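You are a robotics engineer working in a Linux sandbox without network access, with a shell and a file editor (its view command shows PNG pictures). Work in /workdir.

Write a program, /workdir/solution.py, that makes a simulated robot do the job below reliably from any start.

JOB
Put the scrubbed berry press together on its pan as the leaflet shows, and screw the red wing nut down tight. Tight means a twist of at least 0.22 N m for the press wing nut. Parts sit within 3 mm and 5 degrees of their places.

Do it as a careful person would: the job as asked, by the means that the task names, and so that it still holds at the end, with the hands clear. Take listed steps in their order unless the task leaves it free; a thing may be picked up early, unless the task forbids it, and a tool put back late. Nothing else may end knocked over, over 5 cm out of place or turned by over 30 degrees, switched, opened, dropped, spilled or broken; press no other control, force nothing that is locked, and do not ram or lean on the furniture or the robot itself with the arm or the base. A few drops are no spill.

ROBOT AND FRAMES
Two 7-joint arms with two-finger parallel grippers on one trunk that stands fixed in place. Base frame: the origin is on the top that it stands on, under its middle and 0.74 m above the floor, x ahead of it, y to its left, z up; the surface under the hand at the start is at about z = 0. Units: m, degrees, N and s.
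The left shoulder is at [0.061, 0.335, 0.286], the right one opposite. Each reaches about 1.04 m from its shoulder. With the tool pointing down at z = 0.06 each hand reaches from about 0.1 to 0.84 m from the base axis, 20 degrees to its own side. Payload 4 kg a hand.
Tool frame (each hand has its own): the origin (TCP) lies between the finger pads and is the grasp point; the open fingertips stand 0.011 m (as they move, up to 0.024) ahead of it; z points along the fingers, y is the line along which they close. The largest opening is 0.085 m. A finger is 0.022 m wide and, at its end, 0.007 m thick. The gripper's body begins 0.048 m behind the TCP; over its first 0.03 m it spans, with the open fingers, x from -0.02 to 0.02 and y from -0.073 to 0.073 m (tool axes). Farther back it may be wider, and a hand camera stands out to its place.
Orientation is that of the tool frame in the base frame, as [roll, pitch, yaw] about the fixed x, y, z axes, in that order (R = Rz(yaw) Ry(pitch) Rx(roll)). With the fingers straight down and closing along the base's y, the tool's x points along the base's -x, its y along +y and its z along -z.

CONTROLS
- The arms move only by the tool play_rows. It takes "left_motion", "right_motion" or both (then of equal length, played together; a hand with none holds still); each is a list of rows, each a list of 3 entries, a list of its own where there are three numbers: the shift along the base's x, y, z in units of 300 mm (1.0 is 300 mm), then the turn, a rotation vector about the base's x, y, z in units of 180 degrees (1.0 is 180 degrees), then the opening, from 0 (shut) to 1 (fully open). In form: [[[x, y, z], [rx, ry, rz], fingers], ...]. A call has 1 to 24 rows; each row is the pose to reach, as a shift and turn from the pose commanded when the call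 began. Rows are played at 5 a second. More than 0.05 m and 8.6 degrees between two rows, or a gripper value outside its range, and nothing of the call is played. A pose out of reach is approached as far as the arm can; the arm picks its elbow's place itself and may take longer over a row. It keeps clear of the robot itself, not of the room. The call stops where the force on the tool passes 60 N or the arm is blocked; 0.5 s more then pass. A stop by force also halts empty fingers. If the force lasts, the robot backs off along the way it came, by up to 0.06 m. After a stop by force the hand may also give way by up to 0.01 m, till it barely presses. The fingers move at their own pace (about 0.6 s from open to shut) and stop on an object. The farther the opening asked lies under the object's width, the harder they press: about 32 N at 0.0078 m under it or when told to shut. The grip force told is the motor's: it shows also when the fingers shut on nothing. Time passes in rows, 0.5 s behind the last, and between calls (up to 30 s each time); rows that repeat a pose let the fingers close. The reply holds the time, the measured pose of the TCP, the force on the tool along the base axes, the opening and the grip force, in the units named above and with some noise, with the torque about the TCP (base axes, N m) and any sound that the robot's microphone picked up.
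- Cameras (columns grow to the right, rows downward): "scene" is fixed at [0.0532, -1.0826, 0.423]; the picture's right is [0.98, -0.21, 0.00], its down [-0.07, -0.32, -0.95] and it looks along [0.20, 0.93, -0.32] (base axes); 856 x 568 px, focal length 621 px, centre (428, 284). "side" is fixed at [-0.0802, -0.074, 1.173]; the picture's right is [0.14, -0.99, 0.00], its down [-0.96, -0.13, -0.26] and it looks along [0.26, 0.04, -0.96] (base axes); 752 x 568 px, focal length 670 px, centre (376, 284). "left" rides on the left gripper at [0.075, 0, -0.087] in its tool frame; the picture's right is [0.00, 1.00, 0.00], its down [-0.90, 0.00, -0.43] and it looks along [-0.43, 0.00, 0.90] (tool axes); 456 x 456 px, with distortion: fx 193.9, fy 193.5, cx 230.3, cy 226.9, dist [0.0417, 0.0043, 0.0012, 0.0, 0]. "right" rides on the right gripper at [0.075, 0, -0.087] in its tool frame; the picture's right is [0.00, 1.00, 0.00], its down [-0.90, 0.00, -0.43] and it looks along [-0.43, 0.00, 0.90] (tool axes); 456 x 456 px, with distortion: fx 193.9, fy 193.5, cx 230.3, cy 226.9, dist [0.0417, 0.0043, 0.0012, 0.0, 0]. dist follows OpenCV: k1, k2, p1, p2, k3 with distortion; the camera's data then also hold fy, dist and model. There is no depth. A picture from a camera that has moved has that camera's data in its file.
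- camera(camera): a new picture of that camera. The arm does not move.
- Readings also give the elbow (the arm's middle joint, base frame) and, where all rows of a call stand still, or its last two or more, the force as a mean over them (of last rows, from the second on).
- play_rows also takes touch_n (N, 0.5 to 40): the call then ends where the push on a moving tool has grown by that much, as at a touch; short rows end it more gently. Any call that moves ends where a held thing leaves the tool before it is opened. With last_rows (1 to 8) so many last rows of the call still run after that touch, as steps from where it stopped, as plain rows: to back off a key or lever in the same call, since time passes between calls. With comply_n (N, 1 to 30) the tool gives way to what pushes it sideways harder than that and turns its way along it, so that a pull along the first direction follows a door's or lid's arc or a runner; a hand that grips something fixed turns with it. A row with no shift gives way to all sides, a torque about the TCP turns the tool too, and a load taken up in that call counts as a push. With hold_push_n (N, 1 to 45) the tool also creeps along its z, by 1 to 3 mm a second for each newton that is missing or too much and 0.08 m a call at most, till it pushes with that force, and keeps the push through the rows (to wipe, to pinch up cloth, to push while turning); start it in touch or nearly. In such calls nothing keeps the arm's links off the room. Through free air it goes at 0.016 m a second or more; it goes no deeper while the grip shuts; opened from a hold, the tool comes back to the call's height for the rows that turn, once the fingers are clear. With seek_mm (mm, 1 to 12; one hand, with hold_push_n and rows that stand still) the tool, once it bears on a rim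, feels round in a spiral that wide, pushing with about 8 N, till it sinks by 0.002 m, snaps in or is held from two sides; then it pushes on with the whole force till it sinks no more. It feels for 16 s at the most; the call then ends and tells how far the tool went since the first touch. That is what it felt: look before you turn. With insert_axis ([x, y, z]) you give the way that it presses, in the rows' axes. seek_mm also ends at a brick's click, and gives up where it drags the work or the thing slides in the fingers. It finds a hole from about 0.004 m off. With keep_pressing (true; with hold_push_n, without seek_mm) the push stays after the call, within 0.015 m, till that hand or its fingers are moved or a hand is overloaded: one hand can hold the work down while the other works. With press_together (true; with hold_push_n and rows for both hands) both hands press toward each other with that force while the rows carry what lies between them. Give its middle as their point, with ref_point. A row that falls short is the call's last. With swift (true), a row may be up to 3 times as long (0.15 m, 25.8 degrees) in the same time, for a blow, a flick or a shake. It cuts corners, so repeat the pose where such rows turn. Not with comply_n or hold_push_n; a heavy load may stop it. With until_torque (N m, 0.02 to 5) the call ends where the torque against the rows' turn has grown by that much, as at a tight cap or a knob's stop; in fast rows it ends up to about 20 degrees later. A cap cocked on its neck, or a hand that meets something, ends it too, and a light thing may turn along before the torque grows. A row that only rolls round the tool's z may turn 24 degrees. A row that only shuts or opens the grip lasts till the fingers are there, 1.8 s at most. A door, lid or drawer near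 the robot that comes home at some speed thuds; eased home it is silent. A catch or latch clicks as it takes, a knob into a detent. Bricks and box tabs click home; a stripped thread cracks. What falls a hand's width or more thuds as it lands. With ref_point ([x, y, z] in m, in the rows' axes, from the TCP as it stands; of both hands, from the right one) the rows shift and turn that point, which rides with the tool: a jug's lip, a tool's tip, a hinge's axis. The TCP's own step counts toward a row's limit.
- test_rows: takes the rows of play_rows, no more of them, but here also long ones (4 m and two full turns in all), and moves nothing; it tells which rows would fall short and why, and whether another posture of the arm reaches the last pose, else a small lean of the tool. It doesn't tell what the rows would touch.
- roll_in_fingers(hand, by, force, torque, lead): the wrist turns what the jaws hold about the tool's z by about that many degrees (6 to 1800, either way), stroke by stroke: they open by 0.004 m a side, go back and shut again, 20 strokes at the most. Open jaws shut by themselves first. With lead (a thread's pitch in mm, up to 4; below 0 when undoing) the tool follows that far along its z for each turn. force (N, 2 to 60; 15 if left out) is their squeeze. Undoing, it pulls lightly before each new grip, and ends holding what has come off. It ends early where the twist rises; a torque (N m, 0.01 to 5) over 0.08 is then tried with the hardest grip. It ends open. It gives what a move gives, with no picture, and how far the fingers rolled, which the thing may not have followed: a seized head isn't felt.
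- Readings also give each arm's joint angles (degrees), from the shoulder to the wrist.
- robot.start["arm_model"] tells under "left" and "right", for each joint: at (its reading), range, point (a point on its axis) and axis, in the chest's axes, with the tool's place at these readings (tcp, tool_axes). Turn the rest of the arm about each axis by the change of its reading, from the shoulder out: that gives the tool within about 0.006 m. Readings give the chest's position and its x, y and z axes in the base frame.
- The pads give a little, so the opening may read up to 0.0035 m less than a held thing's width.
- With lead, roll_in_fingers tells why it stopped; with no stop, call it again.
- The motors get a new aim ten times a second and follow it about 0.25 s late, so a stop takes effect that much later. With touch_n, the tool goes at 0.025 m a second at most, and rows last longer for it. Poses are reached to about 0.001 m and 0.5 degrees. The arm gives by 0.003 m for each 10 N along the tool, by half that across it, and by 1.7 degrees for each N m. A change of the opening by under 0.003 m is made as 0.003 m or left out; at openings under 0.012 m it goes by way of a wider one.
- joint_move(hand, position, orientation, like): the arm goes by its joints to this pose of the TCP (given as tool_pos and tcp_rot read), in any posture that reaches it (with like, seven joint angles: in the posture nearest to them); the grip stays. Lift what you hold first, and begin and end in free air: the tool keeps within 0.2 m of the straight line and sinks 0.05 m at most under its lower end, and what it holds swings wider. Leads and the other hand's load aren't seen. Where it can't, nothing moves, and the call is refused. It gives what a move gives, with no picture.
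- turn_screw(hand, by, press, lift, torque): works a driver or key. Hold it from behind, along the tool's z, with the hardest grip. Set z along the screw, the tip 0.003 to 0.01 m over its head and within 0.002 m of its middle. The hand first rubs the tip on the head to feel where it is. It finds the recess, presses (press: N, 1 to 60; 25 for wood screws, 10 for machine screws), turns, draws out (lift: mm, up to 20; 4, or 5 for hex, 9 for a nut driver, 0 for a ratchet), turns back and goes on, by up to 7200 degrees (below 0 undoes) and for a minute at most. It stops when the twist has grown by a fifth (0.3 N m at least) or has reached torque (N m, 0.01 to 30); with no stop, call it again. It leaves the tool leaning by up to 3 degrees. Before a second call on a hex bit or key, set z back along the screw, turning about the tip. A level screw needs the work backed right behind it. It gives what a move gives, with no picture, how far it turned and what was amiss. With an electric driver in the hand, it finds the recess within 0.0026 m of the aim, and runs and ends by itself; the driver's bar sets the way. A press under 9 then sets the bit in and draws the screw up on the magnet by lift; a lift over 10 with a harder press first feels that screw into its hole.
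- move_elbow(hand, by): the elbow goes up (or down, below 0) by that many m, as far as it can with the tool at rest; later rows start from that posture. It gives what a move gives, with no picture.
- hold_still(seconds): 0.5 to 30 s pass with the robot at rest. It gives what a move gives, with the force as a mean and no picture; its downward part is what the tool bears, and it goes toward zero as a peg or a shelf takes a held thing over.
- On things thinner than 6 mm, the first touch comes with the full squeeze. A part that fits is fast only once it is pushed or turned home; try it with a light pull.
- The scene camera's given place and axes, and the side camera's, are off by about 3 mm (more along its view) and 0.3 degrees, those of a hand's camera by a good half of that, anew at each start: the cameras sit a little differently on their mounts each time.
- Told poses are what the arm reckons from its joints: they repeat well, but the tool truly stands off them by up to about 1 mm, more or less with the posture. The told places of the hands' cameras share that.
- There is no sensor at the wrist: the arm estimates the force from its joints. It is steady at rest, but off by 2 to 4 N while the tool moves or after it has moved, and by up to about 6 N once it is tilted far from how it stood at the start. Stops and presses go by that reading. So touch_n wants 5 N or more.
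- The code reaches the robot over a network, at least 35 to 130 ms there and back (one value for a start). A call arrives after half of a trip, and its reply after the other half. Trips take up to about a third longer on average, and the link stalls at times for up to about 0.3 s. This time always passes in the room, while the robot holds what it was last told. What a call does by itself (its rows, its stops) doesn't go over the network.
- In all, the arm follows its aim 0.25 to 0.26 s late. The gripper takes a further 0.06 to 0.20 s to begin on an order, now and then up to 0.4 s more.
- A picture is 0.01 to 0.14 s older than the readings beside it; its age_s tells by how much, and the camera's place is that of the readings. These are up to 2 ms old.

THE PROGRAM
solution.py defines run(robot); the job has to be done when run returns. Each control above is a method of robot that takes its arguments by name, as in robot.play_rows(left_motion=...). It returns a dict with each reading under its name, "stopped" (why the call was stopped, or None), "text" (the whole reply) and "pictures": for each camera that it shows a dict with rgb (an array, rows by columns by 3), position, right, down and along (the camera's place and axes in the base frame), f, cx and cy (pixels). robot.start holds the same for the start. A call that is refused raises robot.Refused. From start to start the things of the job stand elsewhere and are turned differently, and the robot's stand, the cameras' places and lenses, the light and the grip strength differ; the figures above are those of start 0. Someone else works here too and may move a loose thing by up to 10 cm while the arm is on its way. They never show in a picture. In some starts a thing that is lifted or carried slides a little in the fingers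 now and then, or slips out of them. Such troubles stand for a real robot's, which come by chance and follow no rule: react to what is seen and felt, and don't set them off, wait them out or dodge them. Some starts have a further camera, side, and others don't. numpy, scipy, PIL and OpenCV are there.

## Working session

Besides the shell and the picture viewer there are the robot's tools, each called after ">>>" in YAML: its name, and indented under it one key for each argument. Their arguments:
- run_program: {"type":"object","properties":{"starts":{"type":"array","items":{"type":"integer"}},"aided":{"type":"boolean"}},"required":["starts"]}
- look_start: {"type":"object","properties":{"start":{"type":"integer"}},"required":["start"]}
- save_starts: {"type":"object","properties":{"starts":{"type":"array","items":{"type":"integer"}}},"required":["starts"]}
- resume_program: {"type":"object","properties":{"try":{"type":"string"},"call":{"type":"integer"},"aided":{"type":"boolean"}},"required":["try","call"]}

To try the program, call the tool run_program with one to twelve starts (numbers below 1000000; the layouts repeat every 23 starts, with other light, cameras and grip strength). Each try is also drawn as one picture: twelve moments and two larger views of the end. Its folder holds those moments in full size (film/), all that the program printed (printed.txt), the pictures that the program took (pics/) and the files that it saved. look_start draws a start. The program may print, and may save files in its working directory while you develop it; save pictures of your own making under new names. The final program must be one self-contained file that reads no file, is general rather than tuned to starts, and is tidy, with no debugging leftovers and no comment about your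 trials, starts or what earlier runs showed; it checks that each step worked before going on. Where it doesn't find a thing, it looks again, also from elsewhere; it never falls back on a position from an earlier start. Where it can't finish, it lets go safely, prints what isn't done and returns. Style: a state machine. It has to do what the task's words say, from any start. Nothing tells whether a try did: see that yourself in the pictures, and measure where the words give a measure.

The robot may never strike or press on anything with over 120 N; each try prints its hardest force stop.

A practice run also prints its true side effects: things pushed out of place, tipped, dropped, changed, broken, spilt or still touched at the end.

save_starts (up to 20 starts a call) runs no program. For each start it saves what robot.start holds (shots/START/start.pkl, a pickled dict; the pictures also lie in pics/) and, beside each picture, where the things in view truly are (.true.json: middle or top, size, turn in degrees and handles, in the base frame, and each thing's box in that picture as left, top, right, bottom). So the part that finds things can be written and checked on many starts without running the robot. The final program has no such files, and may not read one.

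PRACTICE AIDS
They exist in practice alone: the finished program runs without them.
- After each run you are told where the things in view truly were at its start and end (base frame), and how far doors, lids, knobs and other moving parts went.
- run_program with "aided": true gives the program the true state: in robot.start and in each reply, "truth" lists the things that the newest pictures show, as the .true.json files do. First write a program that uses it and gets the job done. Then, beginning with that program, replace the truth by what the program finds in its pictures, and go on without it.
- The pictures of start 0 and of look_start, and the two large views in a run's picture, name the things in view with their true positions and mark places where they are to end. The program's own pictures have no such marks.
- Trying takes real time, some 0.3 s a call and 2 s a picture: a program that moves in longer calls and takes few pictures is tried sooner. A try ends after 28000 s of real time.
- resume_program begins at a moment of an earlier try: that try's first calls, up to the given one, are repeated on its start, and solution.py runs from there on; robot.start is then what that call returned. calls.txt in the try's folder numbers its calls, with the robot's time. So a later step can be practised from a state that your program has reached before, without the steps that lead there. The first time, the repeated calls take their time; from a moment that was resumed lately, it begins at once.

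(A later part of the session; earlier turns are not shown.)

```bash
cd /workdir && cat src/f_find.py
```

```text
# ---------------------------------------------------------------- finding things

def grid(centre, half, spacing, z=0.0):
    """Points of a level square or oblong about centre."""
    steps = [np.arange(-count, count + 1) * spacing for count in np.round(np.broadcast_to(half, 2) / spacing)]
    return np.stack(np.meshgrid(centre[0] + steps[0], centre[1] + steps[1], [z], indexing="ij"), axis=-1)[:, :, 0]


def placement(body, offsets, line_maps, others=(), samples=100):
    """The body shifted by that of the offsets which best fits the line maps (one for each view), and its score."""
    total, count = np.zeros(len(offsets)), np.full(len(offsets), 0.3 * samples)
    for view, lines in line_maps.items():
        edges = body.visible_edges(view, others, masked=False)
        edges = edges[::len(edges) // samples + 1]
        points = apply(body.pose, edges[:, :3])
        x, y = view.outline(points, edges[:, 3:] @ body.pose[:3, :3].T)[1].T
        pixels = view.project(points + offsets[:, None])
        found, clear = lookup(lines, pixels), lookup(view.clear, pixels)
        total += ((found[..., 0] * (x * x - y * y) + found[..., 1] * 2 * x * y) * clear).sum(axis=1)
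        count += clear.sum(axis=1)
    scores = total / count
    return scores.max(), Body(body.shape, shift(*offsets[scores.argmax()]) @ body.pose)


def best_placement(shape, poses, half, spacing, views, others=(), axes=np.eye(3)):
    """The body that fits the pictures best, of those at the poses or up to half off them along the first two axes."""
    offsets = grid((0, 0), half, spacing).reshape(-1, 3) @ axes.T
    line_maps = {view: blurred(view.lines, max(1.0, 0.5 * spacing * view.focal[0] / length(view.eye - poses[0][:3, 3])))
                 for view in views}
    return max((placement(Body(shape, pose), offsets, line_maps, others) for pose in poses), key=first)[1]


def relocated(body, views, others, turning=3.0, within=0.003):
    """The body where the views show it, if that is within a short way of its pose. It may turn about the upright."""
    body = best_placement(body.shape, [body.pose], within, 0.001, views, others)
    return refined(body, views, (0.002, 0.002, 0, 0, 0, turning), others, reaches=(3, 2))


def leaned(stave, slot, views, others):
    """The pose of the stave in its slot. It is taken to lean as before, unless the views clearly show otherwise."""
    poses = sorted((slot @ STAVE.turns[:, None] @ LEANS).reshape(-1, 4, 4), key=lambda pose: np.abs(pose - stave.pose).sum())
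    before = support(Body(stave.shape, poses[0]), views, others)[0]
    if before > 0.5:
        return poses[0]
    score, pose = max(((support(Body(stave.shape, pose), views, others)[0], pose) for pose in poses[1:3]), key=first)
    return pose if score > max(before + 0.15, 0.4) else poses[0]


def nearest_views(point, views, count=6):
    return sorted((view for view in views if view.sees(point)), key=lambda view: length(view.eye - point))[:count]


def learn_cast(view):
    """Takes the colour of the bare table, which fills most of the view, as neutral."""
    points = grid((0.28, view.eye[1]), (0.26, 0.4), 0.01).reshape(-1, 3)
    view.lens.cast = view.lens.cast + np.median(view.hues(points[view.sees(points)]), axis=0)


def find_pan(views):
    """The pan with its outlet on any of the ring's flats, or None."""
    points = grid((0.35, 0.0), (0.4, 0.7), 0.005, 0.06)
    votes = sum(view.sees(points) * np.where(view.hues(points)[..., 0] < -0.12, 1.0, -1.0) for view in views)
    disc = length(grid((0, 0), 0.14, 0.005))
    kernel = np.select([disc < 0.11, (disc > 0.125) & (disc < 0.14)], [1.0, -1.0])
    match = cv2.filter2D(np.sign(votes), -1, kernel, borderType=cv2.BORDER_CONSTANT)
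    x, y, _ = points[np.unravel_index(match.argmax(), match.shape)]
    pan = best_placement(PAN, [shift(x, y) @ turn("z", angle) for angle in range(160, 205, 5)], 0.033, 0.003, views)
    pan = refined(pan, views, (0.005, 0.005, 0, 0, 0, 4))
    score, count = support(pan, views)
    return pan if score > 0.3 and count > 150 else None


def sighted_pan(pan, view, others=()):
    """The pan where this one view shows it, which shares the errors of the hand that took the view."""
    pan = best_placement(PAN, [pan.pose], 0.007, 0.001, [view], others)
    return refined(pan, [view], (0.002, 0.002, 0.002, 0, 0, 0.5), others, reaches=(2.5, 2, 2))


def calibrate(lens, pan, views):
    """Learns where the camera truly sits from views of the pan from several sides; gives the pan."""
    slopes = np.vstack([np.hstack([np.eye(3, 2), -view.tool[:3, :3]]) for view in views])
    offsets = np.concatenate([sighted_pan(pan, view).middle - pan.middle for view in views])
    found = np.linalg.solve(slopes.T @ slopes + np.diag([0, 0, 0.02, 0.02, 0.02]), slopes.T @ offsets)
    pan, lens.mount = Body(PAN, shift(*found[:2]) @ pan.pose), shift(*found[2:]) @ lens.mount
    for reaches in ((3, 2, 2), (1.5, 1.5)):
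        def moved(values, start=pan.pose):
            return nudged(start, [values[0], values[1], 0, 0, 0, values[2]])

        def place(values, view):
            return view.camera @ inverse(nudged(np.eye(4), values[3:])) @ inverse(view.camera) @ moved(values)

        found = fit_edges([(view, pan.visible_edges(view)) for view in views], place,
                          (0.002, 0.002, 3, 0.002, 0.002, 0.002, 0.05, 0.05, 0.1), reaches)
        pan, lens.mount = Body(PAN, moved(found)), lens.mount @ nudged(np.eye(4), found[3:])
    return pan


def turn_to_outlet(pan, views):
    """The turn that makes the pan's x axis point to the hole in its floor, or None. Stains have less contrast."""
    patch = grid((OUTLET, 0), 0.008, 0.002, FLOOR).reshape(-1, 3)
    turns = [turn("z", angle) for angle in POCKET_ANGLES]
    greys = np.array([[lookup(view.image, view.project(apply(pan.pose @ turned, patch))).mean(axis=1) for view in views]
                      for turned in turns])
    contrasts = np.median(greys.std(axis=2) / (greys.mean(axis=2) + 1), axis=1)
    return turns[contrasts.argmax()] if contrasts.max() > 1.5 * np.sort(contrasts)[-2] else None


def find_leaflet(views, pan):
    """The leaflet on its stand behind the pan, or None."""
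    centre = pan.pose[:3, 3] + [0.22, 0, 0]
    views = nearest_views(centre, views, 8)
    poses = [shift(*centre) @ turn("z", angle) for angle in range(-15, 16, 3)]
    leaflet = best_placement(LEAFLET, poses, (0.12, 0.36), 0.01, views)
    leaflet = refined(leaflet, views, (0.01, 0.01, 0, 0, 0, 3), reaches=(6, 4, 3))
    return leaflet if support(leaflet, views)[0] > 0.5 else None


def tinted(kind, view, points):
    return length(view.hues(points) - kind.hue) < 0.06 + 0.2 * length(np.array(kind.hue))


def likeness(kind, views, cells, others, glinting):
    """In what share of the views each cell looks like the kind. Metal is as grey as the bench, but not blank."""
    votes, count = np.zeros(cells.shape[:2]), np.full(cells.shape[:2], 0.3)
    for view in views:
        pixels = view.project(cells)
        weight = lookup(view.free_of(others), pixels) * np.clip(unit(view.eye - cells)[..., 2] * 2 - 0.8, 0, 1)
        alike = tinted(kind, view, cells)
        if kind.hue == METAL:
            alike = alike * lookup(view.glints if glinting else view.busy, pixels)
        votes += weight * alike
        count += weight
    return votes / count


def patches(kind, views, centre, half, others, rest=STANDING):
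    """Places on the bench about centre that look like the kind in the pose rest, each after its merit; the best first.

    A standing strainer is known by the glint on its top.
    """
    body, spacing, glinting = Body(kind.shape, rest), 0.004, kind is STRAINER and rest is STANDING
    cells = grid(centre, half, spacing, 0.034 if glinting else min(body.middle[2], 0.02))
    radius = length(body.points[:, :2]).max()
    inside = length(grid((0, 0), 1.5 * radius + 0.008, spacing)) < radius
    kernel = inside / inside.sum() - 0.5 * ~inside / (~inside).sum()
    match = cv2.filter2D(likeness(kind, views, cells, others, glinting), -1, kernel, borderType=cv2.BORDER_CONSTANT)
    while match.max() > 0.03:
        cell = cells[np.unravel_index(match.argmax(), match.shape)]
        yield match.max(), cell
        match[length(cells - cell) < 1.3 * radius + 0.01] = 0


def tinted_share(kind, body, views, others):
    points = body.middle + 0.7 * (body.points - body.middle)
    shown = np.array([lookup(view.free_of(others), view.project(points)) for view in views])
    return (shown * [tinted(kind, view, points) for view in views]).sum() / (shown.sum() + 1)


def overlap(body, others):
    """How deep the body lies in any of the others."""
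    return -min(other.distance(body.points, 0.01).min() for other in others)


def turned_to_lugs(hoop, views, others):
    """The pose of the hoop that has its lugs on the right two of its eight flats."""
    lugs = Shape(*hoop.shape.solids, edges=[edge for lug in LUGS for edge in lug.rims if edge[:, 2].max() > 0.022])
    return max((hoop.pose @ turn("z", angle) for angle in range(0, HOOP.period, 45)),
               key=lambda pose: support(Body(lugs, pose), views, others)[0])


def candidates(kind, views, centre, half, others, count, rest=STANDING):
    """Up to count bodies of the kind that have the pose rest on the bench about centre; the likeliest first."""
    found, period = [], kind.period if rest is STANDING else 360
    for merit, cell in itertools.islice(patches(kind, views, centre, half, others, rest), count + 3):
        near = nearest_views(cell, views)
        poses = [shift(*cell[:2]) @ turn("z", angle) @ rest for angle in range(0, period or 1, 9)]
        body = best_placement(kind.shape, poses, 0.012 + length(kind.shape.points[:, :2]).max() / 5, 0.003, near, others)
        body = refined(body, near, (0.004, 0.004, 0, 0, 0, 5 * bool(period)), others)
        if kind is HOOP:
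            body.pose = turned_to_lugs(body, near, others)
        DEBUG.append((kind.name, merit, support(body, near, others), overlap(body, others), tinted_share(kind, body, near, others), body))
        if overlap(body, others) < 0.007 and tinted_share(kind, body, near, others) > 0.3:
            found.append((support(body, near, others)[0] + 0.3 * merit, body))
    return [body for score, body in sorted(found, key=first, reverse=True) if score > kind.sure + 0.15][:count]
DEBUG = []

def unexplained_lines(view, others):
    """The view's line map without the edges of the known bodies."""
    mask = np.ones(view.clear.shape, np.float32)
    for body in others:
        for pixel in view.project(apply(body.pose, body.visible_edges(view, others)[:, :3])).round().astype(int):
            cv2.circle(mask, pixel.tolist(), 2, 0, -1)
    return blurred(view.lines * mask[..., None], 1.5)


def laid_down(kind, body):
    """The body laid exactly on the bench if it lies about so, else None."""
    for lying in kind.lying:
        laid = Body(body.shape, shift(*body.middle[:2]) @ turn("z", heading(body.pose[:2, 2])) @ lying)
        if np.abs(laid.distance(body.points)).max() < 0.0035:
            return laid
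    return None


def toppled(kind, views, foot, others):
    """Bodies of the kind that lie or lean near where its foot came down, each with its foot toward that point."""
    shape, spacing = kind.shape, 0.005
    cells = np.stack([grid(foot, 0.15, spacing, z) for z in np.arange(spacing, 0.17, spacing)], axis=2)
    tints = np.array([tinted(kind, view, cells) for view in views])
    alike = (tints & [view.sees(cells) for view in views]).sum(axis=0)
    unlike = (~tints & [lookup(view.free_of(others), view.project(cells)) > 0.99 for view in views]).sum(axis=0)
    room = (alike >= 2) & (unlike <= (alike > 2)) & (np.min([body.distance(cells, 0.01) for body in others], 0) > 0)
    middles, padded = np.argwhere(room[..., :24]), np.pad(room, 10)
    line_maps = {view: unexplained_lines(view, others) for view in views}
    core, found = np.array([(x, 0, z) for x in (-0.01, 0.01) for z in (-0.038, 0, 0.038)]), []
    for tilt, roll in itertools.product((2, *range(10, 91, 10)), np.arange(0, 180, 22.5)):
        for yaw in np.arange(0, 360 if tilt < 90 else 180, 10 / np.sin(np.radians(tilt))):
            attitude = turn("z", yaw) @ turn("y", tilt) @ turn("z", roll)
            steps = np.round(apply(attitude, core) / spacing).astype(int) + 10
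            places = cells[tuple(middles[padded[tuple((middles[:, None] + steps).T)].all(axis=0)].T)]
            if len(places):
                centre = places.mean(axis=0)
                body = Body(shape, shift(*centre) @ attitude @ shift(*-shape.middle))
                found.append(placement(body, places - centre, line_maps, samples=30))
    for _, body in sorted(found, key=first, reverse=True)[:12]:
        body = refined(body, views, (0.004,) * 3 + (10,) * 3, others, reaches=(4, 3, 3, 2))
        if length(apply(body.pose, 2 * shape.middle) - foot * [1, 1, 0]) < length(body.pose[:3, 3] - foot * [1, 1, 0]):
            body.pose = body.pose @ shift(*2 * shape.middle) @ turn("x", 180)
        body = laid_down(kind, body) or body
        if body.points[:, 2].min() > -0.005 and overlap(body, others) < 0.009:
            yield body


def likeliest(kind, bodies, views, others, favoured=()):
    """That of the bodies which the views bear out best, or None if they bear out none. The favoured need less."""
    scores = [(score * count / (count + 20) + 0.1 * (body in favoured), body)
              for body in (*bodies, *favoured) for score, count in [support(body, views, others)]]
    score, body = max(scores, key=first, default=(0, None))
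    return body if score > (0.52 if kind is STAVE else kind.sure) else None


def swung(body, view, pivot):
    """The held body as the view shows it: it may have swung about the pivot, where the pads hold it."""
    axes = view.tool[:3, :3]
    poses = [nudged(shift(*pivot), np.append(np.zeros(3), angle * axes[:, 1])) @ shift(*-pivot) @ body.pose
             for angle in range(-20, 21, 2)]
    found = best_placement(body.shape, poses, 0.003, 0.0015, [view], axes=axes[:, [0, 2, 1]])
    bodies = [refined(start, [view], (0.001, 0, 0.001, 0, 1.5, 0), reaches=(3, 2), axes=axes) for start in (body, found)]
    return bodies[int(support(bodies[1], [view])[0] > support(bodies[0], [view])[0] + 0.08)]


def slid(body, view):
    """The held body as the view shows it: it may have slid down between the pads."""
    edges = body.visible_edges(view)
    points = apply(body.pose, edges[:, :3])
    pixels, normals = view.outline(points, edges[:, 3:] @ body.pose[:3, :3].T)
    telling = np.minimum(((view.project(points - 0.001 * UP) - pixels) * normals).sum(axis=1) ** 2, 0.25)
    drops = np.arange(-0.001, 0.025, 0.0005)
    pixels = view.project(points - drops[:, None, None] * UP)
    weights = telling * lookup(view.clear, pixels)
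    scores = (view.agreement(pixels, normals) * weights).sum(axis=1) / (weights.sum(axis=1) + 0.3)
    best = (scores - 0.12 * np.minimum(np.abs(drops) / 0.003, 1)).argmax()
    return Body(body.shape, shift(z=-drops[best]) @ body.pose)
```

```bash
cd /workdir && cat src/e_parts.py
```

```text
# ---------------------------------------------------------------- the press and its parts

FLOOR = 0.055
RING_TOP = 0.0686
SPINDLE_TOP = 0.19
OUTLET = 0.090
POCKET = 0.056
POCKET_ANGLES = range(0, 360, 45)

# The pan's frame lies on the table under the spindle, its x axis toward the outlet.
SPINDLE = Tube(0, 0.007, FLOOR, SPINDLE_TOP)
PAN = Shape(
    Tube(0, 0.115, 0.046, FLOOR), Tube(0.108, 0.115, FLOOR, 0.0703), Octagon(0.0463, 0.0663, FLOOR, RING_TOP), SPINDLE,
    Tube(0, 0.014, 0.015, FLOOR, at=(OUTLET, 0)),
    *[Block(size, turn("z", angle) @ shift(*middle)) for angle in (60, 180, 300)
      for size, middle in (((0.05, 0.026, 0.01), (0.116, 0, 0.005)), ((0.03, 0.016, 0.044), (0.102, 0, 0.022)))],
    edges=[circle([0, 0, 0.0703], 0.1078)] + [
        segment(*apply(turn("z", angle), [(flat, -half, RING_TOP), (flat, half, RING_TOP)]))
        for flat, half in ((0.0462, 0.017), (0.0502, 0.016), (0.0615, 0.016), (0.0663, 0.025))
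        for angle in POCKET_ANGLES])

# The leaflet's frame lies under the middle of its lower edge, its x axis toward the back.
SHEET = Block((0.002, 0.42, 0.297), shift(z=0.003) @ turn("y", 30) @ shift(z=0.1485))
LEAFLET = Shape(SHEET, Block((0.19, 0.42, 0.002), shift(0.1, 0, 0.001)), Block((0.08, 0.3, 0.15), shift(0.15, 0, 0.075)),
                edges=SHEET.rims)

TRUNK = Shape(Tube(0, 0.052, 0, 0.047), Tube(0, 0.042, 0, 0.085), Block((0.19, 0.054, 0.024), shift(-0.016, 0.006, 0.091)),
              Rod((0, 0, 0.1), (-0.155, 0, 0.72), 0.018), Ball((-0.11, 0, 0.83), 0.15))

RACK_BLOCK = Block((0.128, 0.184, 0.022), shift(z=0.011))
SLOTS = [shift(x, y, 0.006) for x in (-0.033, 0.033) for y in (-0.069, -0.023, 0.023, 0.069)]
SLOT_DEPTH = 0.016
# A stave stands straight in its slot, or leans as far as the slot's play lets it.
LEANS = np.array([shift(z=0.008) @ turn("x", angle) @ shift(z=-0.008) for angle in (0, -7.5, 7.5)])


def stave_block(pose=np.eye(4)):
    return Block((0.036, 0.01, 0.095), pose @ shift(z=0.0475))


def rack_shape(staves):
    """The rack with its staves (for each slot a pose in the rack's frame, or None) and the empty slots' mouths."""
    return Shape(RACK_BLOCK, *[Block((0.038, 0.012, 0), slot @ shift(z=SLOT_DEPTH)) if pose is None else stave_block(pose)
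                               for slot, pose in zip(SLOTS, staves)])


RACK = rack_shape([None] * len(SLOTS))
LUGS = [Block((0.004, 0.028, 0.024), shift(x, 0, 0.032)) for x in (-0.063, 0.063)]
STANDING = np.eye(4)
ON_ITS_SIDE = shift(0, 0, 0.0139) @ turn("y", 96) @ shift(z=-0.0165)
FACE_DOWN = shift(-0.0475, 0, 0.005) @ turn("y", 90) @ turn("z", 90)
ON_EDGE = shift(-0.0475, 0, 0.018) @ turn("y", 90)


@dataclass(eq=False)
class Grip:
    """The tool's pose in a part's frame, and the part's width between the pads."""
    pose: np.ndarray
    width: float


def grips(width, lowest, depth, tilts, at=(0.0, 0.0), azimuths=(0,), rest=np.eye(4)):
    """Grips, tilted about the closing line, on a part that has the pose rest.

    The pads reach down to lowest, and their point depth behind the fingertips lies over the point at.
    """
    heights = lowest + depth * np.cos(np.radians(tilts)) + 0.011 * np.abs(np.sin(np.radians(tilts)))
    return [Grip(inverse(rest) @ shift(*at, height) @ aimed(azimuth, tilt) @ shift(z=depth - fingertip(width)), width)
            for tilt, height in zip(tilts, heights) for azimuth in azimuths]


@dataclass(eq=False)
class Kind:
    """A kind of thing.

    Its hue is as View.hues gives it. A turn by period about its z axis leaves it the same (0: any turn).
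    A body of the kind counts as seen from the support sure on. Its grips are listed best first; the spare ones serve
    only to put it where it can be gripped anew. lying holds its poses on the bench when toppled, its top toward x.
    """
    name: str
    shape: Shape
    hue: tuple
    period: int = 0
    sure: float = 0.5
    grips: list = field(default_factory=list)
    spare_grips: list = field(default_factory=list)
    lying: tuple = ()

    @property
    def turns(self):
        return np.array([turn("z", angle) for angle in range(0, 360, self.period or 15)])


METAL = (0.0, 0.0)
STRAINER = Kind(
    "strainer", Shape(Tube(0, 0.0095, 0, 0.012), Tube(0, 0.0145, 0.012, 0.014), Tube(0, 0.0125, 0.014, 0.033)),
    METAL, 0, 0.3, grips(0.025, 0.0165, 0.01, (0, -20, 20, 40, 55, -40)), grips(0.025, 0.0165, 0.006, (65, 75)))
DRAIN_PLATE = Kind(
    "drain plate", Shape(Tube(0.00775, 0.045, 0, 0.0035), Tube(0.00775, 0.0115, 0.0035, 0.02)),
    METAL, 0, 0.5, grips(0.023, 0.0045, 0.009, (50, 56, -42, 0, 14)), grips(0.023, 0.0045, 0.004, (64,)))
PRESS_PLATE = Kind(
    "press plate", Shape(Tube(0.0125, 0.045, 0, 0.016), Tube(0.0125, 0.025, 0.016, 0.03)),
    (0.15, 0.17), 0, 0.55, grips(0.05, 0.017, 0.01, (40, 50, -38, 0, 20)), grips(0.05, 0.017, 0.004, (60, 70)))
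SPACER = Kind(
    "spacer", Shape(Tube(0.00775, 0.027, 0, 0.022)),
    (0.26, 0.21), 0, 0.55, grips(0.054, 0.002, 0.01, (40, 25, 50, 0, -35)), grips(0.054, 0.005, 0.004, (56, 64)))
STAVE = Kind(
    "stave", Shape(stave_block()),
    (0.2, 0.29), 180, 0.3, grips(0.01, 0.077, 0.009, (0,)) + grips(0.01, 0.072, 0.01, (-20, 20, -35, 35, 50)),
    grips(0.036, 0.0015, 0.002, (-40, -30), (0.03, 0), rest=FACE_DOWN)
    + grips(0.036, 0.0015, 0.002, (45, 55), (0.03, 0), (180,), FACE_DOWN)
    + [grip for width, lowest, rest in ((0.036, 0.0015, FACE_DOWN), (0.01, 0.015, ON_EDGE)) for x in (0, 0.03, -0.03)
       for grip in grips(width, lowest, 0.004, (0, 35), (x, 0), (0, 180), rest)],
    (FACE_DOWN, ON_EDGE))
HOOP = Kind(
    "hoop", Shape(Octagon(0.054, 0.065, 0.017, 0.0205), Octagon(0.062, 0.065, 0, 0.017), *LUGS),
    METAL, 180, 0.45, grips(0.004, 0.0235, 0.01, (0, 20, -20, 35, -35), (0.063, 0), (90, -90)),
    [grip for angle in (45, 90, 135) for grip in grips(0.011, 0.004, 0.01, (0,), (0.0595, 0), (90, -90), turn("z", angle))])
COLLAR = Kind(
    "collar", Shape(Tube(0.00775, 0.022, 0, 0.01)),
    (0.24, 0.9), 0, 0.5, grips(0.044, 0.001, 0.005, (0,)) + grips(0.044, 0.001, 0.012, (35, 50, -35)),
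    grips(0.044, 0.001, 0.003, (54, 60)))
NUT = Kind(
    "wing nut", Shape(Tube(0.0075, 0.0155, 0, 0.03),
                      *[Rod((side * 0.016, 0, 0.021), (side * 0.045, 0, 0.021), 0.0055) for side in (-1, 1)],
                      *[Ball((side * 0.05, 0, 0.021), 0.0095) for side in (-1, 1)]),
    (0.8, 0.08), 180, 0.45, grips(0.031, 0.008, 0.01, (0,)),
    grips(0.031, 0.008, 0.01, (20, -20, 40, 55))
    + [Grip(shift(0.0285, 0, 0.021) @ turn("x", lean) @ aimed(azimuth) @ shift(z=0.007 - fingertip(0.011)), 0.011)
       for lean in (0, 30, -30, 50, -50) for azimuth in (0, 180)]
    + grips(0.019, 0.01, 0.006, (0, 30, 55), (0.05, 0), (180,)))
FULL_RACK = Kind(
    "stave rack", Shape(RACK_BLOCK, *map(stave_block, SLOTS),
                        edges=[edge for edge in RACK_BLOCK.rims if edge[:, 2].min() > 0.02]), (0.19, 0.24), 180)


@dataclass(eq=False)
class Seat:
    """Where a part is put, in the pan's frame, and the height at which its origin first meets its guide.

    A part that sinks the rest of the way by itself may be let go as much as short above; the nut is screwed that far.
    """
    kind: Kind
    pose: np.ndarray
    entry: float
    any_turn: bool = False
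    short: float = 0.0


STAVE_TOP = FLOOR + 0.095
# In the leaflet's order.
SEATS = [Seat(STRAINER, shift(OUTLET, 0, FLOOR - 0.012), FLOOR),
         Seat(DRAIN_PLATE, shift(z=FLOOR), SPINDLE_TOP, short=0.003),
         Seat(PRESS_PLATE, shift(z=FLOOR + 0.004), SPINDLE_TOP, short=0.003),
         *[Seat(SPACER, shift(z=FLOOR + 0.034 + 0.022 * below), SPINDLE_TOP, short=0.003) for below in range(3)],
         *[Seat(STAVE, turn("z", angle) @ shift(POCKET, 0, FLOOR) @ turn("z", 90), RING_TOP) for angle in POCKET_ANGLES],
         Seat(HOOP, shift(z=STAVE_TOP - 0.017) @ turn("z", 90), STAVE_TOP),
         Seat(COLLAR, shift(z=FLOOR + 0.1), SPINDLE_TOP, short=0.003),
         Seat(NUT, shift(z=FLOOR + 0.11), SPINDLE_TOP, any_turn=True, short=0.011)]
```

```bash
cd /workdir && cat src/j_job.py | sed -n 1,330p
```

```text
# ---------------------------------------------------------------- the job

OPEN_HAND = hand_spheres(FULL_OPENING)
PARKED = np.radians([0, -30, 0, 55, 0, 55])
APPROACH_PLAY = 0.02
RELEASE_PLAY = 0.008
SEATED_WITHIN = 0.0035
PROBES = 0.001 * np.array([(0, 0, 0), (2, 0, 0), (-2, 0, 0), (0, 1.5, 0), (0, -1.5, 0), (4, 0, 0), (-4, 0, 0)])
SNUG_TORQUE = 0.2
TIGHT_TORQUE = 0.45
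MOST_STROKES = 45
SETBACKS_PER_SEAT = 14
LOOK_HEIGHT = 0.135


@dataclass(eq=False)
class Part(Body):
    kind: Kind = None
    seat: Seat = None

    @property
    def leaning(self):
        return not self.upright and not laid_down(self.kind, self)

    def spheres(self, frame):
        """The part as spheres in a frame that has this pose in the part's own."""
        points = self.shape.points[::len(self.shape.points) // 90 + 1]
        return np.pad(apply(inverse(frame), points), ((0, 0), (0, 1)), constant_values=0.001)


@dataclass(eq=False)
class Task:
    """One trip of a part to a seat. While the part is carried, hold is the tool's pose in the part's frame.

    foot is where the part's origin is thought to be, and searched lists where it was looked for in vain.
    For the nut, strokes counts the turns of the wrist, and torque is what the last of them ran up against.
    """
    part: Part
    seat: Seat
    arm: Arm
    grip: Grip
    way: Way
    foot: np.ndarray
    hold: np.ndarray = None
    searched: list = field(default_factory=list)
    setbacks: int = 0
    strokes: int = 0
    torque: float = 0.0

    @property
    def rise(self):
        """How far the hand is above the end of its way."""
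        return self.arm.height - self.way.end[2, 3]

    @property
    def gripped(self):
        return abs(self.arm.opening - self.grip.width) < min(0.004, self.grip.width / 2)


class Job:
    """The state machine. Each state is a method that returns the next state, or raises a Setback."""

    def __init__(self, robot):
        self.readings = Readings(robot)
        self.arms = [Arm(self.readings, hand) for hand in ("left", "right")]
        self.views = [arm.first_view for arm in self.arms]
        self.world = self.rack = self.task = self.active = None
        self.parts, self.pans, self.mishaps = [], {}, Counter()
        self.setbacks = 0

    def run(self):
        for view in self.views:
            learn_cast(view)
        state = self.locate_pan
        while state != self.finish and self.setbacks < SETBACKS_PER_SEAT:
            try:
                state = state()
            except Setback as setback:
                print(f"Setback in {state.__name__}: {setback}")
                self.setbacks += 1
                if self.task:
                    state = self.recover
        self.finish()

    @property
    def open_seats(self):
        return [seat for seat in SEATS if not any(part.seat is seat for part in self.parts)]

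    # ------------------------------------------------------------ getting about

    def travel(self, arm, posture, carried=OPEN_HAND):
        if self.active not in (None, arm):
            self.park(self.active)
        self.active = arm
        for via in self.world.route(arm, posture, carried):
            arm.swing(via)

    def park(self, arm):
        self.travel(arm, np.append(PARKED, np.clip(arm.posture[6], -2, 2)))
        self.world.resting[arm], self.active = arm.body(), None

    def retreat(self):
        """Takes the hand up into free air: along its way if it is on that, else straight up."""
        arm, way, rise = self.active or self.task.arm, self.task.way, self.task.rise
        offset = arm.pose[:3, 3] - way.at(rise)[:3, 3]
        if length(offset) < 0.02:
            arm.aim = arm.pose
            arm.go(*[shift(*(offset + pose[:3, 3] - arm.pose[:3, 3])) @ arm.pose for pose in way.between(rise, 1)],
                   stride=0.015)
        arm.rise_to(HOVER - 0.001)

    def look_from(self, arms, eye, azimuths=range(0, 360, 30), tilts=(10, 25)):
        """A view from the point eye by the first of the arms that gets there, in a list; else an empty list."""
        for arm in arms:
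            goals = np.array([aimed(azimuth, tilt) for azimuth in azimuths for tilt in tilts])
            goals[:, :3, 3] = eye - goals[:, :3, :3] @ arm.lens.mount[:3, 3]
            posture = self.world.best_posture(arm, goals, OPEN_HAND)
            if posture is not None:
                self.travel(arm, posture)
                if arm.opening < FULL_OPENING - 0.01:
                    arm.set_opening(FULL_OPENING)
                return [arm.look()]
        return []

    def look_over_side(self, arm):
        """Views of the arm's half of the bench, from other places after each setback."""
        centre = self.world.pan.pose[:3, 3] + apply(turn("z", 140 * self.setbacks), (0.04 * bool(self.setbacks), 0, 0))
        return [view for x, y in ((-0.15, 0.2), (0.1, 0.2), (0.13, 0.42), (-0.07, 0.45))
                for view in self.look_from([arm], centre + [x, arm.side * y, 0.42])]

    # ------------------------------------------------------------ planning

    def way_to_seat(self, arm, seat, grip, hold, start):
        turns = STRAINER.turns if seat.any_turn else seat.kind.turns
        ways = [Way(end) for end in self.world.pan.pose @ seat.pose @ turns @ hold]
        return self.world.best_way(arm, ways, [(hand_spheres(grip.width + RELEASE_PLAY), 0, ())], start)

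    def way_to_part(self, arm, part, grip, courses):
        """The best way for the open hand to the part, and back with it.

        The part may touch what it touches now, and a stave may slide along what it stands at or leans on.
        """
        ends = part.pose @ part.kind.turns @ grip.pose
        if part.pose[2, 2] > 0.9 and part.pose[2, 3] > 0.003:
            courses = STRAIGHT, SLANTED + [0.104, 0]
        free = self.world.gaps(part.spheres(inverse(part.pose))[:, None], arm, [part]) > 0.003
        height = ends[:, 2, 3].max()
        loads = [(hand_spheres(grip.width + APPROACH_PLAY), 0, ()), (OPEN_HAND, max(height + 0.059, LOOK_HEIGHT), ())]
        if not part.upright:
            loads.append((hand_spheres(grip.width), 0, [part]))
        ways = [Way(end, course, skew=True) for end in ends for course in courses]
        if free.any():
            slack = 0.007 if part.leaning or part in self.racked() else 0.001 * min(self.setbacks, 5)
            loads.append((part.spheres(grip.pose)[free] - [0, 0, 0, slack], height + 0.007, [part]))
        return self.world.best_way(arm, ways, loads, arm.posture)

    def picks(self, parts, grips, courses):
        """The ways to grip one of the parts, each as (cost, part, arm, grip, way)."""
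        found = []
        for part, (rank, grip), arm in itertools.product(parts, enumerate(grips), self.arms):
            way = self.way_to_part(arm, part, grip, courses)
            if way:
                habit = 0.2 * min(rank, 6) + 0.3 * (arm is not self.active) + 0.4 * self.mishaps[part, arm, grip]
                found.append((way.cost + habit, part, arm, grip, way))
        return found

    def free_spots(self, part):
        """Points of the bare bench, the roomiest and nearest first."""
        centre, spots = self.world.pan.pose[:3, 3], []
        points = grid((0.38, centre[1]), (0.2, 0.44), 0.04).reshape(-1, 3)
        room = np.min([body.distance(points + 0.03 * UP) for body in self.world.occluders(part)], 0) - part.shape.radius
        merits = np.minimum(room, 0.1) - 0.05 * length(points - part.middle) - 0.05 * length(points - centre)
        for best in np.argsort(-merits):
            if room[best] > 0.02 and all(length(points[best] - spot) > 0.1 for spot in spots):
                spots.append(points[best])
        return spots[:4]

    def standing_room(self, part):
        """Seats to stand the part on for a while: for a stave the free slots of the rack."""
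        to_pan = inverse(self.world.pan.pose)
        if part.kind is not STAVE:
            return [Seat(part.kind, to_pan @ shift(*spot), 0.0, True, 0.005) for spot in self.free_spots(part)]
        others = self.world.occluders(part, self.rack)
        return [Seat(STAVE, to_pan @ slot, slot[2, 3] + SLOT_DEPTH) for slot in self.rack.pose @ SLOTS
                if min(body.distance(apply(slot, STAVE.shape.points)).min() for body in others) > 0.003]

    def lying_room(self, part):
        """Seats to lay a toppled part on, with its top toward the robot's side."""
        return [Seat(part.kind, inverse(self.world.pan.pose) @ shift(*spot) @ turn("z", angle) @ lying, lying[2, 3], short=0.01)
                for spot in self.free_spots(part) for angle in (130, 180, 230) for lying in part.kind.lying
                if not part.upright]

    def best_task(self, picks, seats):
        """The best of the picks that also leads to one of the seats that there are for its part, or None."""
        best_cost, best, seats = np.inf, None, cache(seats)
        for cost, part, arm, grip, way in sorted(picks, key=first):
            for seat in seats(part) if cost + 0.4 < best_cost else ():
                onward = self.way_to_seat(arm, seat, grip, grip.pose, way.top)
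                if onward and cost + onward.cost < best_cost:
                    best_cost, best = cost + onward.cost, Task(part, seat, arm, grip, way, part.pose[:3, 3])
        return best

    # ------------------------------------------------------------ looking

    def racked(self):
        """For each slot of the rack the stave that stands in it, or None."""
        staves = [part for part in self.parts if part.kind is STAVE and part.pose[2, 2] > 0.98 and part in self.world.things]
        return [next((stave for stave in staves if length(stave.pose[:3, 3] - slot[:3, 3]) < 0.005), None)
                for slot in self.rack.pose @ SLOTS]

    def sight_rack(self, views):
        """Corrects the rack's place by the views, and with it the staves in it."""
        racked = self.racked()
        rack = Body(rack_shape([stave and inverse(self.rack.pose) @ stave.pose for stave in racked]), self.rack.pose)
        self.rack.pose = relocated(rack, views, self.world.occluders(self.rack, *racked), turning=1).pose
        for stave, slot in zip(racked, self.rack.pose @ SLOTS):
            if stave:
                stave.pose = leaned(stave, slot, views, self.world.occluders(stave))

    def sight(self, part, views):
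        """Corrects the part's place by the views; tells whether the last of them shows it there.

        A stave has little outline against the others, so it is placed by the rack that it stands in.
        """
        others = self.world.occluders(part)
        if part in self.racked():
            self.sight_rack(views)
            found = part
        elif part.leaning:
            found = refined(part, views, (0.001,) * 3 + (1,) * 3, others)
        else:
            found = relocated(part, views, others, turning=3 * bool(part.kind.period or not part.upright))
        seen = support(found, views[-1:], others)[0] > part.kind.sure
        if seen:
            part.pose = found.pose
        return seen

    def pan_in(self, views, *held):
        """The pan as these views show it, which share their errors with all else that is measured in them."""
        return refined(self.pans[self.active], views, (0.0005, 0.0005, 0.0003, 0, 0, 0.1), (*self.world.things, *held), (2.5, 2))

    def measure(self):
        """Takes the held part's place in the hand from a picture; gives the pan as the same picture shows it.

        A part that was picked up toppled may also sit turned between the pads.
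        """
        task = self.task
        view = task.arm.look()
        held = slid(Body(task.part.shape, view.tool @ inverse(task.hold)), view)
        if not task.part.upright:
            held = swung(held, view, apply(view.tool, (0, 0, fingertip(task.grip.width) - 0.005)))
        task.hold = inverse(held.pose) @ view.tool
        return self.pan_in([view], held)

    def is_seated(self, part, seat, views):
        """Whether the part has the seat's pose, with a margin for what a picture can't tell."""
        errors = difference(part.pose @ part.kind.turns, self.pan_in(views).pose @ seat.pose)
        turned = length(errors[:, 3:5] if seat.any_turn or not part.kind.period else errors[:, 3:]).min()
        return length(errors[0, :3]) < 0.0022 and turned < 4

    # ------------------------------------------------------------ the states that find things

    def locate_pan(self):
        """Finds the pan, from where the hands are or else from higher up."""
        if self.setbacks:
            for arm in self.arms:
                roll = 60 * np.sign(arm.posture[6])
                arm.go(shift(z=min(0.05, 0.5 - arm.height)) @ arm.aim @ turn("z", roll))
                self.views.append(arm.look())
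        pan = find_pan(self.views)
        if not pan:
            raise Setback("the pan was not found")
        self.world, self.views, self.setbacks = World(self.arms, pan), [], 0
        return self.survey

    def survey(self):
        """Measures the pan with each hand's camera, and takes pictures of the whole bench."""
        world, pan_views = self.world, []
        centre = world.pan.pose[:3, 3]
        self.park(self.arms[1])
        for arm in self.arms:
            outward, near = heading(centre - arm.kinematics.shoulder) + 13 * self.setbacks * (-1) ** self.setbacks, []
            for swing, tilt, height in ((-110, 0, 0.33), (-40, 15, 0.4), (40, 0, 0.33), (110, 15, 0.4)):
                azimuth = outward + swing * arm.side
                eye = centre + apply(turn("z", azimuth), (0 if tilt else 0.06, 0, height))
                near += self.look_from([arm], eye, azimuth + np.array([-10, 0, 10]), [tilt])
            if len(near) < 3:
                raise Setback("the pan could not be seen from enough sides")
            self.pans[arm] = calibrate(arm.lens, world.pan, near)
            pan_views += near
            self.views += near + self.look_over_side(arm)
        turned = turn_to_outlet(self.pans[arm], pan_views)
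        if turned is None:
            raise Setback("the pan's outlet was not found")
        self.pans = {arm: Body(PAN, pan.pose @ turned) for arm, pan in self.pans.items()}
        world.pan, self.setbacks = self.pans[arm], 0
        return self.take_stock

    def take_stock(self):
        """Finds the leaflet, the rack and the loose parts in the pictures, after a setback in more of them."""
        world = self.world
        for arm in self.arms[::-1] if self.setbacks else ():
            self.views += self.look_over_side(arm)
        world.things, parts = [], []
        leaflet = find_leaflet(self.views, world.pan)
        if leaflet:
            world.furniture[-1] = leaflet
        elif self.setbacks < 2:
            raise Setback("the leaflet was not found")
        for kind in (FULL_RACK, PRESS_PLATE, NUT, COLLAR, SPACER, HOOP, DRAIN_PLATE, STRAINER):
            count = max(1, sum(seat.kind is kind for seat in SEATS))
            found = candidates(kind, self.views, world.pan.pose[:3, 3] + [0.04, 0, 0], (0.4, 0.6), world.occluders(), count)
            if len(found) < count:
                raise Setback(f"the {kind.name} was not found")
            if kind is FULL_RACK:
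                self.rack = Body(RACK, found[0].pose)
                parts += [Part(STAVE.shape, self.rack.pose @ slot, STAVE) for slot in SLOTS]
            else:
                parts += [Part(kind.shape, body.pose, kind) for body in found]
            world.things = [self.rack] + parts
        self.parts, self.views, self.setbacks = parts, [], 0
        return self.choose

    def other_place(self, arms, views):
        """Where to look for the lost part next: in turns where the whole bench looks most like it, and where it was."""
        task = self.task
        task.searched.append(task.foot)
        if len(task.searched) % 3 == 0:
```

```bash
cd /workdir && cat src/j_job.py | sed -n 330,600p
```

```text
        if len(task.searched) % 3 == 0:
            return task.searched[0]
        views = views + [view for arm in arms for view in self.look_over_side(arm)]
        bench = task.part.kind, views, self.world.pan.pose[:3, 3] + [0.04, 0, 0], (0.4, 0.6), self.world.occluders()
        places = [body.middle for body in candidates(*bench, 1)] + [cell for _, cell in itertools.islice(patches(*bench), 6)]
        return next((place for place in places if length(place - task.searched).min() > 0.03), task.part.pose[:3, 3])

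    def search(self):
        """Looks for a part that may not be where it was thought to be: first nearby, then all over the bench."""
        task, part, kind, world = self.task, self.task.part, self.task.part.kind, self.world
        if part in world.things:
            world.things.remove(part)
        arms, others = sorted(self.arms, key=lambda arm: arm is not task.arm), world.occluders()
        eyes = [apply(turn("z", 35 * self.setbacks + azimuth), (0.1, 0, 0.35)) for azimuth in range(0, 360, 90)]
        views = [view for eye in eyes for view in self.look_from(arms, task.foot * [1, 1, 0] + eye, tilts=[10])]
        found, in_slots = candidates(kind, views, task.foot, 0.16, others, 1), []
        if len(views) > 1:
            found.append(relocated(Body(part.shape, part.pose), views, others, 3 * bool(kind.period), 0.006))
        if len(views) > 1 and kind is STAVE:
            self.sight_rack(views)
            found += toppled(kind, views, task.foot, others)
            in_slots = [refined(Body(part.shape, slot @ lean), views, (0.0005, 0.0005, 0, 0.5, 0.5, 0.5), others, (2,))
                        for stave, slot in zip(self.racked(), self.rack.pose @ SLOTS) for lean in LEANS if not stave]
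        body = likeliest(kind, found, views, others, in_slots)
        if not body:
            task.foot = self.other_place(arms, views)
            raise Setback(f"the {kind.name} was not found")
        part.pose = body.pose
        world.things.append(part)
        if kind is STAVE:
            self.sight_rack(views)
        if task.seat in SEATS[:-1] and self.is_seated(part, task.seat, views):
            part.seat, self.setbacks = task.seat, 0
        return self.choose

    # ------------------------------------------------------------ the states that move a part

    def choose(self):
        """Plans the trip that fills the next seat, or else one that puts its part where it can be gripped anew.

        A part that leans goes first, since it may lean on the others.
        """
        if not self.open_seats:
            return self.finish
        seat, kind = self.open_seats[0], self.open_seats[0].kind
        loose = [part for part in self.parts if part.kind is kind and not part.seat]
        for parts in ([part for part in loose if part.leaning and part not in self.racked()], loose):
            task = self.best_task(self.picks(parts, kind.grips, (STRAIGHT, SLANTED)), lambda part: [seat])
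            if not task:
                picks = self.picks(parts, kind.spare_grips + kind.grips, (STRAIGHT, SLANTED, FLAT))
                task = self.best_task(picks, self.standing_room) or self.best_task(picks, self.lying_room)
            if task:
                self.task = task
                self.setbacks += task.seat is not seat
                self.mishaps[task.part, task.arm, task.grip] += task.seat is not seat
                return self.approach
        raise Setback(f"no grip on the {kind.name}")

    def approach(self):
        """Brings the open fingers about the part, looking at it on the way."""
        part, arm, way = self.task.part, self.task.arm, self.task.way
        self.travel(arm, way.top)
        hold, rise, views = inverse(part.pose) @ way.end, max(0.06, LOOK_HEIGHT - way.end[2, 3]), []
        arm.grip = FULL_OPENING
        arm.go(*way.between(1, rise), pause=1)
        for lower in (0.045, 0.0, 0.0):
            views.append(arm.look())
            if not self.sight(part, views):
                raise Setback(f"the {part.kind.name} is not where it was")
            if part.kind is HOOP and len(views) == 1:
                part.pose = turned_to_lugs(part, views, self.world.occluders(part))
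            if length(difference(part.pose @ hold, way.end)[3:]) > 20:
                self.retreat()
                self.setbacks += 1
                return self.choose
            way.end, arm.grip = part.pose @ hold, self.task.grip.width + APPROACH_PLAY
            if rise > lower and arm.feel(way.at(rise), *way.between(rise, lower)):
                raise Setback(f"the hand met something on its way to the {part.kind.name}")
            rise = lower
        if length(way.end[:3, 3] - arm.pose[:3, 3]) > 0.001:
            arm.aim = arm.pose
            arm.go(way.end, pause=1)
        return self.grasp

    def grasp(self):
        """Grips the part and lifts it. The pads square it up, save for shifts along them and a turn between them."""
        task, arm = self.task, self.task.arm
        arm.set_opening(0)
        if not task.gripped:
            raise Setback(f"the {task.part.kind.name} is not between the fingers")
        error = difference(inverse(task.way.end) @ arm.pose, np.eye(4)) * [1, 0, 1, 0, 1, 0]
        task.hold = inverse(task.part.pose) @ task.way.end @ nudged(np.eye(4), error)
        self.world.things.remove(task.part)
        arm.go(*task.way.between(0, 0.04), stride=0.01)
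        arm.go(*task.way.between(0.04, 1))
        return self.carry

    def carry(self):
        """Brings the held part to just over its guide and lines it up."""
        task, arm, seat = self.task, self.task.arm, self.task.seat
        way = self.way_to_seat(arm, seat, task.grip, task.hold, arm.posture)
        if not way:
            raise Setback(f"no way to the seat of the {seat.kind.name}")
        task.way = way
        self.travel(arm, way.top, np.vstack([hand_spheres(task.grip.width), task.part.spheres(task.hold)]))
        turned = heading((inverse(self.world.pan.pose @ seat.pose) @ way.end @ inverse(task.hold))[:2, 0])
        entry = seat.entry - seat.pose[2, 3]
        arm.go(way.at(entry + 0.04), pause=1)
        for rise in (entry + 0.018, entry + 0.008):
            way.end = self.measure().pose @ seat.pose @ turn("z", turned) @ task.hold
            arm.settle(way.at(rise), inverse(task.hold)[:3, 3])
        return self.insert

    def insert(self):
        """Lowers the part until it rests on its seat. Where it catches on a rim, it is tried a little to the side."""
        task, arm, way = self.task, self.task.arm, self.task.way
        place, entry = way.end @ inverse(task.hold), task.seat.entry - task.seat.pose[2, 3]
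        for probe in apply(turn("z", heading(way.end[:2, 1]) + 90), PROBES):
            if probe.any():
                way.end = shift(*probe) @ place @ task.hold
                arm.rise_to(way.end[2, 3] + entry + 0.005)
                arm.settle(way.at(entry + 0.005), inverse(task.hold)[:3, 3])
            arm.sink_to(way.end[2, 3] + entry - 0.006, stride=0.0015)
            if task.rise < entry - 0.004:
                arm.sink_to(way.end[2, 3] - 0.004)
            if task.rise > task.seat.short + SEATED_WITHIN:
                self.measure()
                way.end = shift(*probe) @ place @ task.hold
            if task.rise <= task.seat.short + SEATED_WITHIN:
                task.part.pose, task.hold = way.end @ inverse(task.hold), None
                task.foot = task.part.pose[:3, 3]
                self.world.things.append(task.part)
                return self.screw if task.seat is SEATS[-1] else self.release
        raise Setback(f"the {task.part.kind.name} did not go home")

    def release(self):
        task, arm = self.task, self.task.arm
        arm.set_opening(task.grip.width + RELEASE_PLAY)
        arm.go(shift(z=0.04) @ arm.aim, stride=0.01)
        arm.grip = min(task.grip.width + 0.03, FULL_OPENING)
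        arm.go(shift(z=0.03) @ arm.aim, pause=1)
        return self.check

    def check(self):
        """Makes sure from a picture that the part has stayed where it was put."""
        task = self.task
        views = [task.arm.look()]
        seen = self.sight(task.part, views)
        task.arm.go(task.way.at(1))
        if task.seat not in SEATS:
            return self.choose if seen else self.search
        if not seen or not self.is_seated(task.part, task.seat, views):
            raise Setback(f"the {task.part.kind.name} is not seen in its place")
        task.part.seat, self.setbacks = task.seat, 0
        return self.choose

    # ------------------------------------------------------------ the states that screw the nut down

    def screw(self):
        """Turns the nut by its hub for as far as the wrist can roll, or till it runs snug."""
        task, arm = self.task, self.task.arm
        task.strokes, task.torque = task.strokes + 1, 0.0
        if task.strokes > MOST_STROKES:
            raise Setback("the wing nut does not go down")
        stroke = max(arm.wrist_turn + 140, 0)
        if arm.twist(task.part.pose, -stroke, 4, hold_push_n=4, until_torque=SNUG_TORQUE):
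            task.torque = SNUG_TORQUE
        return self.inspect_nut

    def tighten(self):
        """The hub would slip between the pads, so the fingers stay just clear of it and drive the wings."""
        task = self.task
        task.torque = 0.0
        if task.arm.twist(task.part.pose, -70, 1, until_torque=TIGHT_TORQUE) and abs(task.arm.torque[2]) > 0.4:
            task.torque = TIGHT_TORQUE
        return self.inspect_nut

    def inspect_nut(self):
        """Lifts the hand off the nut and looks how that stands. A torque counts only once the nut is down."""
        task, arm, nut = self.task, self.task.arm, self.task.part
        arm.set_opening(task.grip.width + APPROACH_PLAY)
        arm.rise_to(task.way.end[2, 3] + 0.042)
        views, others, bottom = [arm.look()], self.world.occluders(nut), task.seat.pose[2, 3]
        poses = [shift(*nut.pose[:2, 3], bottom + 0.006) @ turn("z", angle) for angle in range(0, NUT.period, 5)]
        found = best_placement(nut.shape, poses, (0, 0.008), 0.002, views, others, turn("x", 90)[:3, :3])
        found = refined(found, views, (0, 0, 0.003, 0, 0, 3), others)
        if support(found, views, others)[0] < NUT.sure:
            arm.twist(nut.pose, -30 * np.sign(arm.wrist_turn), 7)
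            raise Setback("the wing nut is not seen on the spindle")
        nut.pose = found.pose
        if nut.pose[2, 3] > bottom + SEATED_WITHIN:
            task.torque = 0.0
        if task.torque < TIGHT_TORQUE:
            return self.regrip
        nut.seat = task.seat
        arm.rise_to(HOVER)
        return self.choose

    def regrip(self):
        """Rolls the wrist back and brings the fingers about the nut's hub again."""
        task, arm, nut = self.task, self.task.arm, self.task.part
        back = 70 - arm.wrist_turn
        back += wrapped(heading(nut.pose[:2, 0]) - heading(arm.pose[:2, 0]) - back, NUT.period)
        arm.twist(nut.pose, back, 7)
        goal = min(nut.pose @ NUT.turns @ NUT.grips[0].pose, key=lambda pose: length(difference(pose, arm.pose)[3:]))
        if arm.feel(shift(z=0.025) @ goal, goal):
            raise Setback("the hand met something on its way to the wing nut")
        arm.set_opening(task.grip.width + 0.004 if task.torque else 0)
        return self.tighten if task.torque else self.screw

    # ------------------------------------------------------------ the states for trouble, and the last ones

    def holds_part(self):
        return bool(self.task) and self.task.hold is not None and self.task.gripped

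    def recover(self):
        """Takes the hand up into free air, and goes on from what it still holds."""
        task, arm = self.task, self.task.arm
        if task.strokes:
            return self.inspect_nut
        task.setbacks += 1
        self.mishaps[task.part, arm, task.grip] += 1
        if self.holds_part():
            self.retreat()
            return self.put_aside if task.setbacks > 1 else self.carry
        if task.hold is not None:
            task.foot = (arm.pose @ inverse(task.hold))[:3, 3]
            task.part.pose, task.hold = task.way.end @ inverse(task.hold), None
        if arm.grip == 0:
            arm.set_opening(task.grip.width + RELEASE_PLAY)
        self.retreat()
        return self.choose if task.part.seat else self.search

    def put_aside(self):
        """Sends the held part to a free place instead of its seat."""
        task = self.task
        for seats in (self.standing_room(task.part), self.lying_room(task.part)):
            ways = [(self.way_to_seat(task.arm, seat, task.grip, task.hold, task.arm.posture), seat)
                    for seat in seats if not np.allclose(seat.pose, task.seat.pose)]
            ways = [(way.cost, seat) for way, seat in ways if way]
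            if ways:
                task.seat = min(ways, key=first)[1]
                break
        return self.carry

    def finish(self):
        """Sets down what the hand may still hold, clears the hand away and tells how things stand."""
        with suppress(Setback):
            if self.holds_part():
                self.retreat()
                self.put_aside()
                self.carry()
        with suppress(Setback):
            if self.holds_part():
                self.task.arm.sink_to(0.02)
            if self.active:
                self.active.set_opening(self.active.opening + RELEASE_PLAY)
                self.active.rise_to(HOVER)
                self.park(self.active)
        left = ", ".join(f"{count} x {name}" for name, count in Counter(seat.kind.name for seat in self.open_seats).items())
        print(f"Not done. Not in place: {left}." if left else "The press is put together and its wing nut is tight.")


def run(robot):
    Job(robot).run()
```

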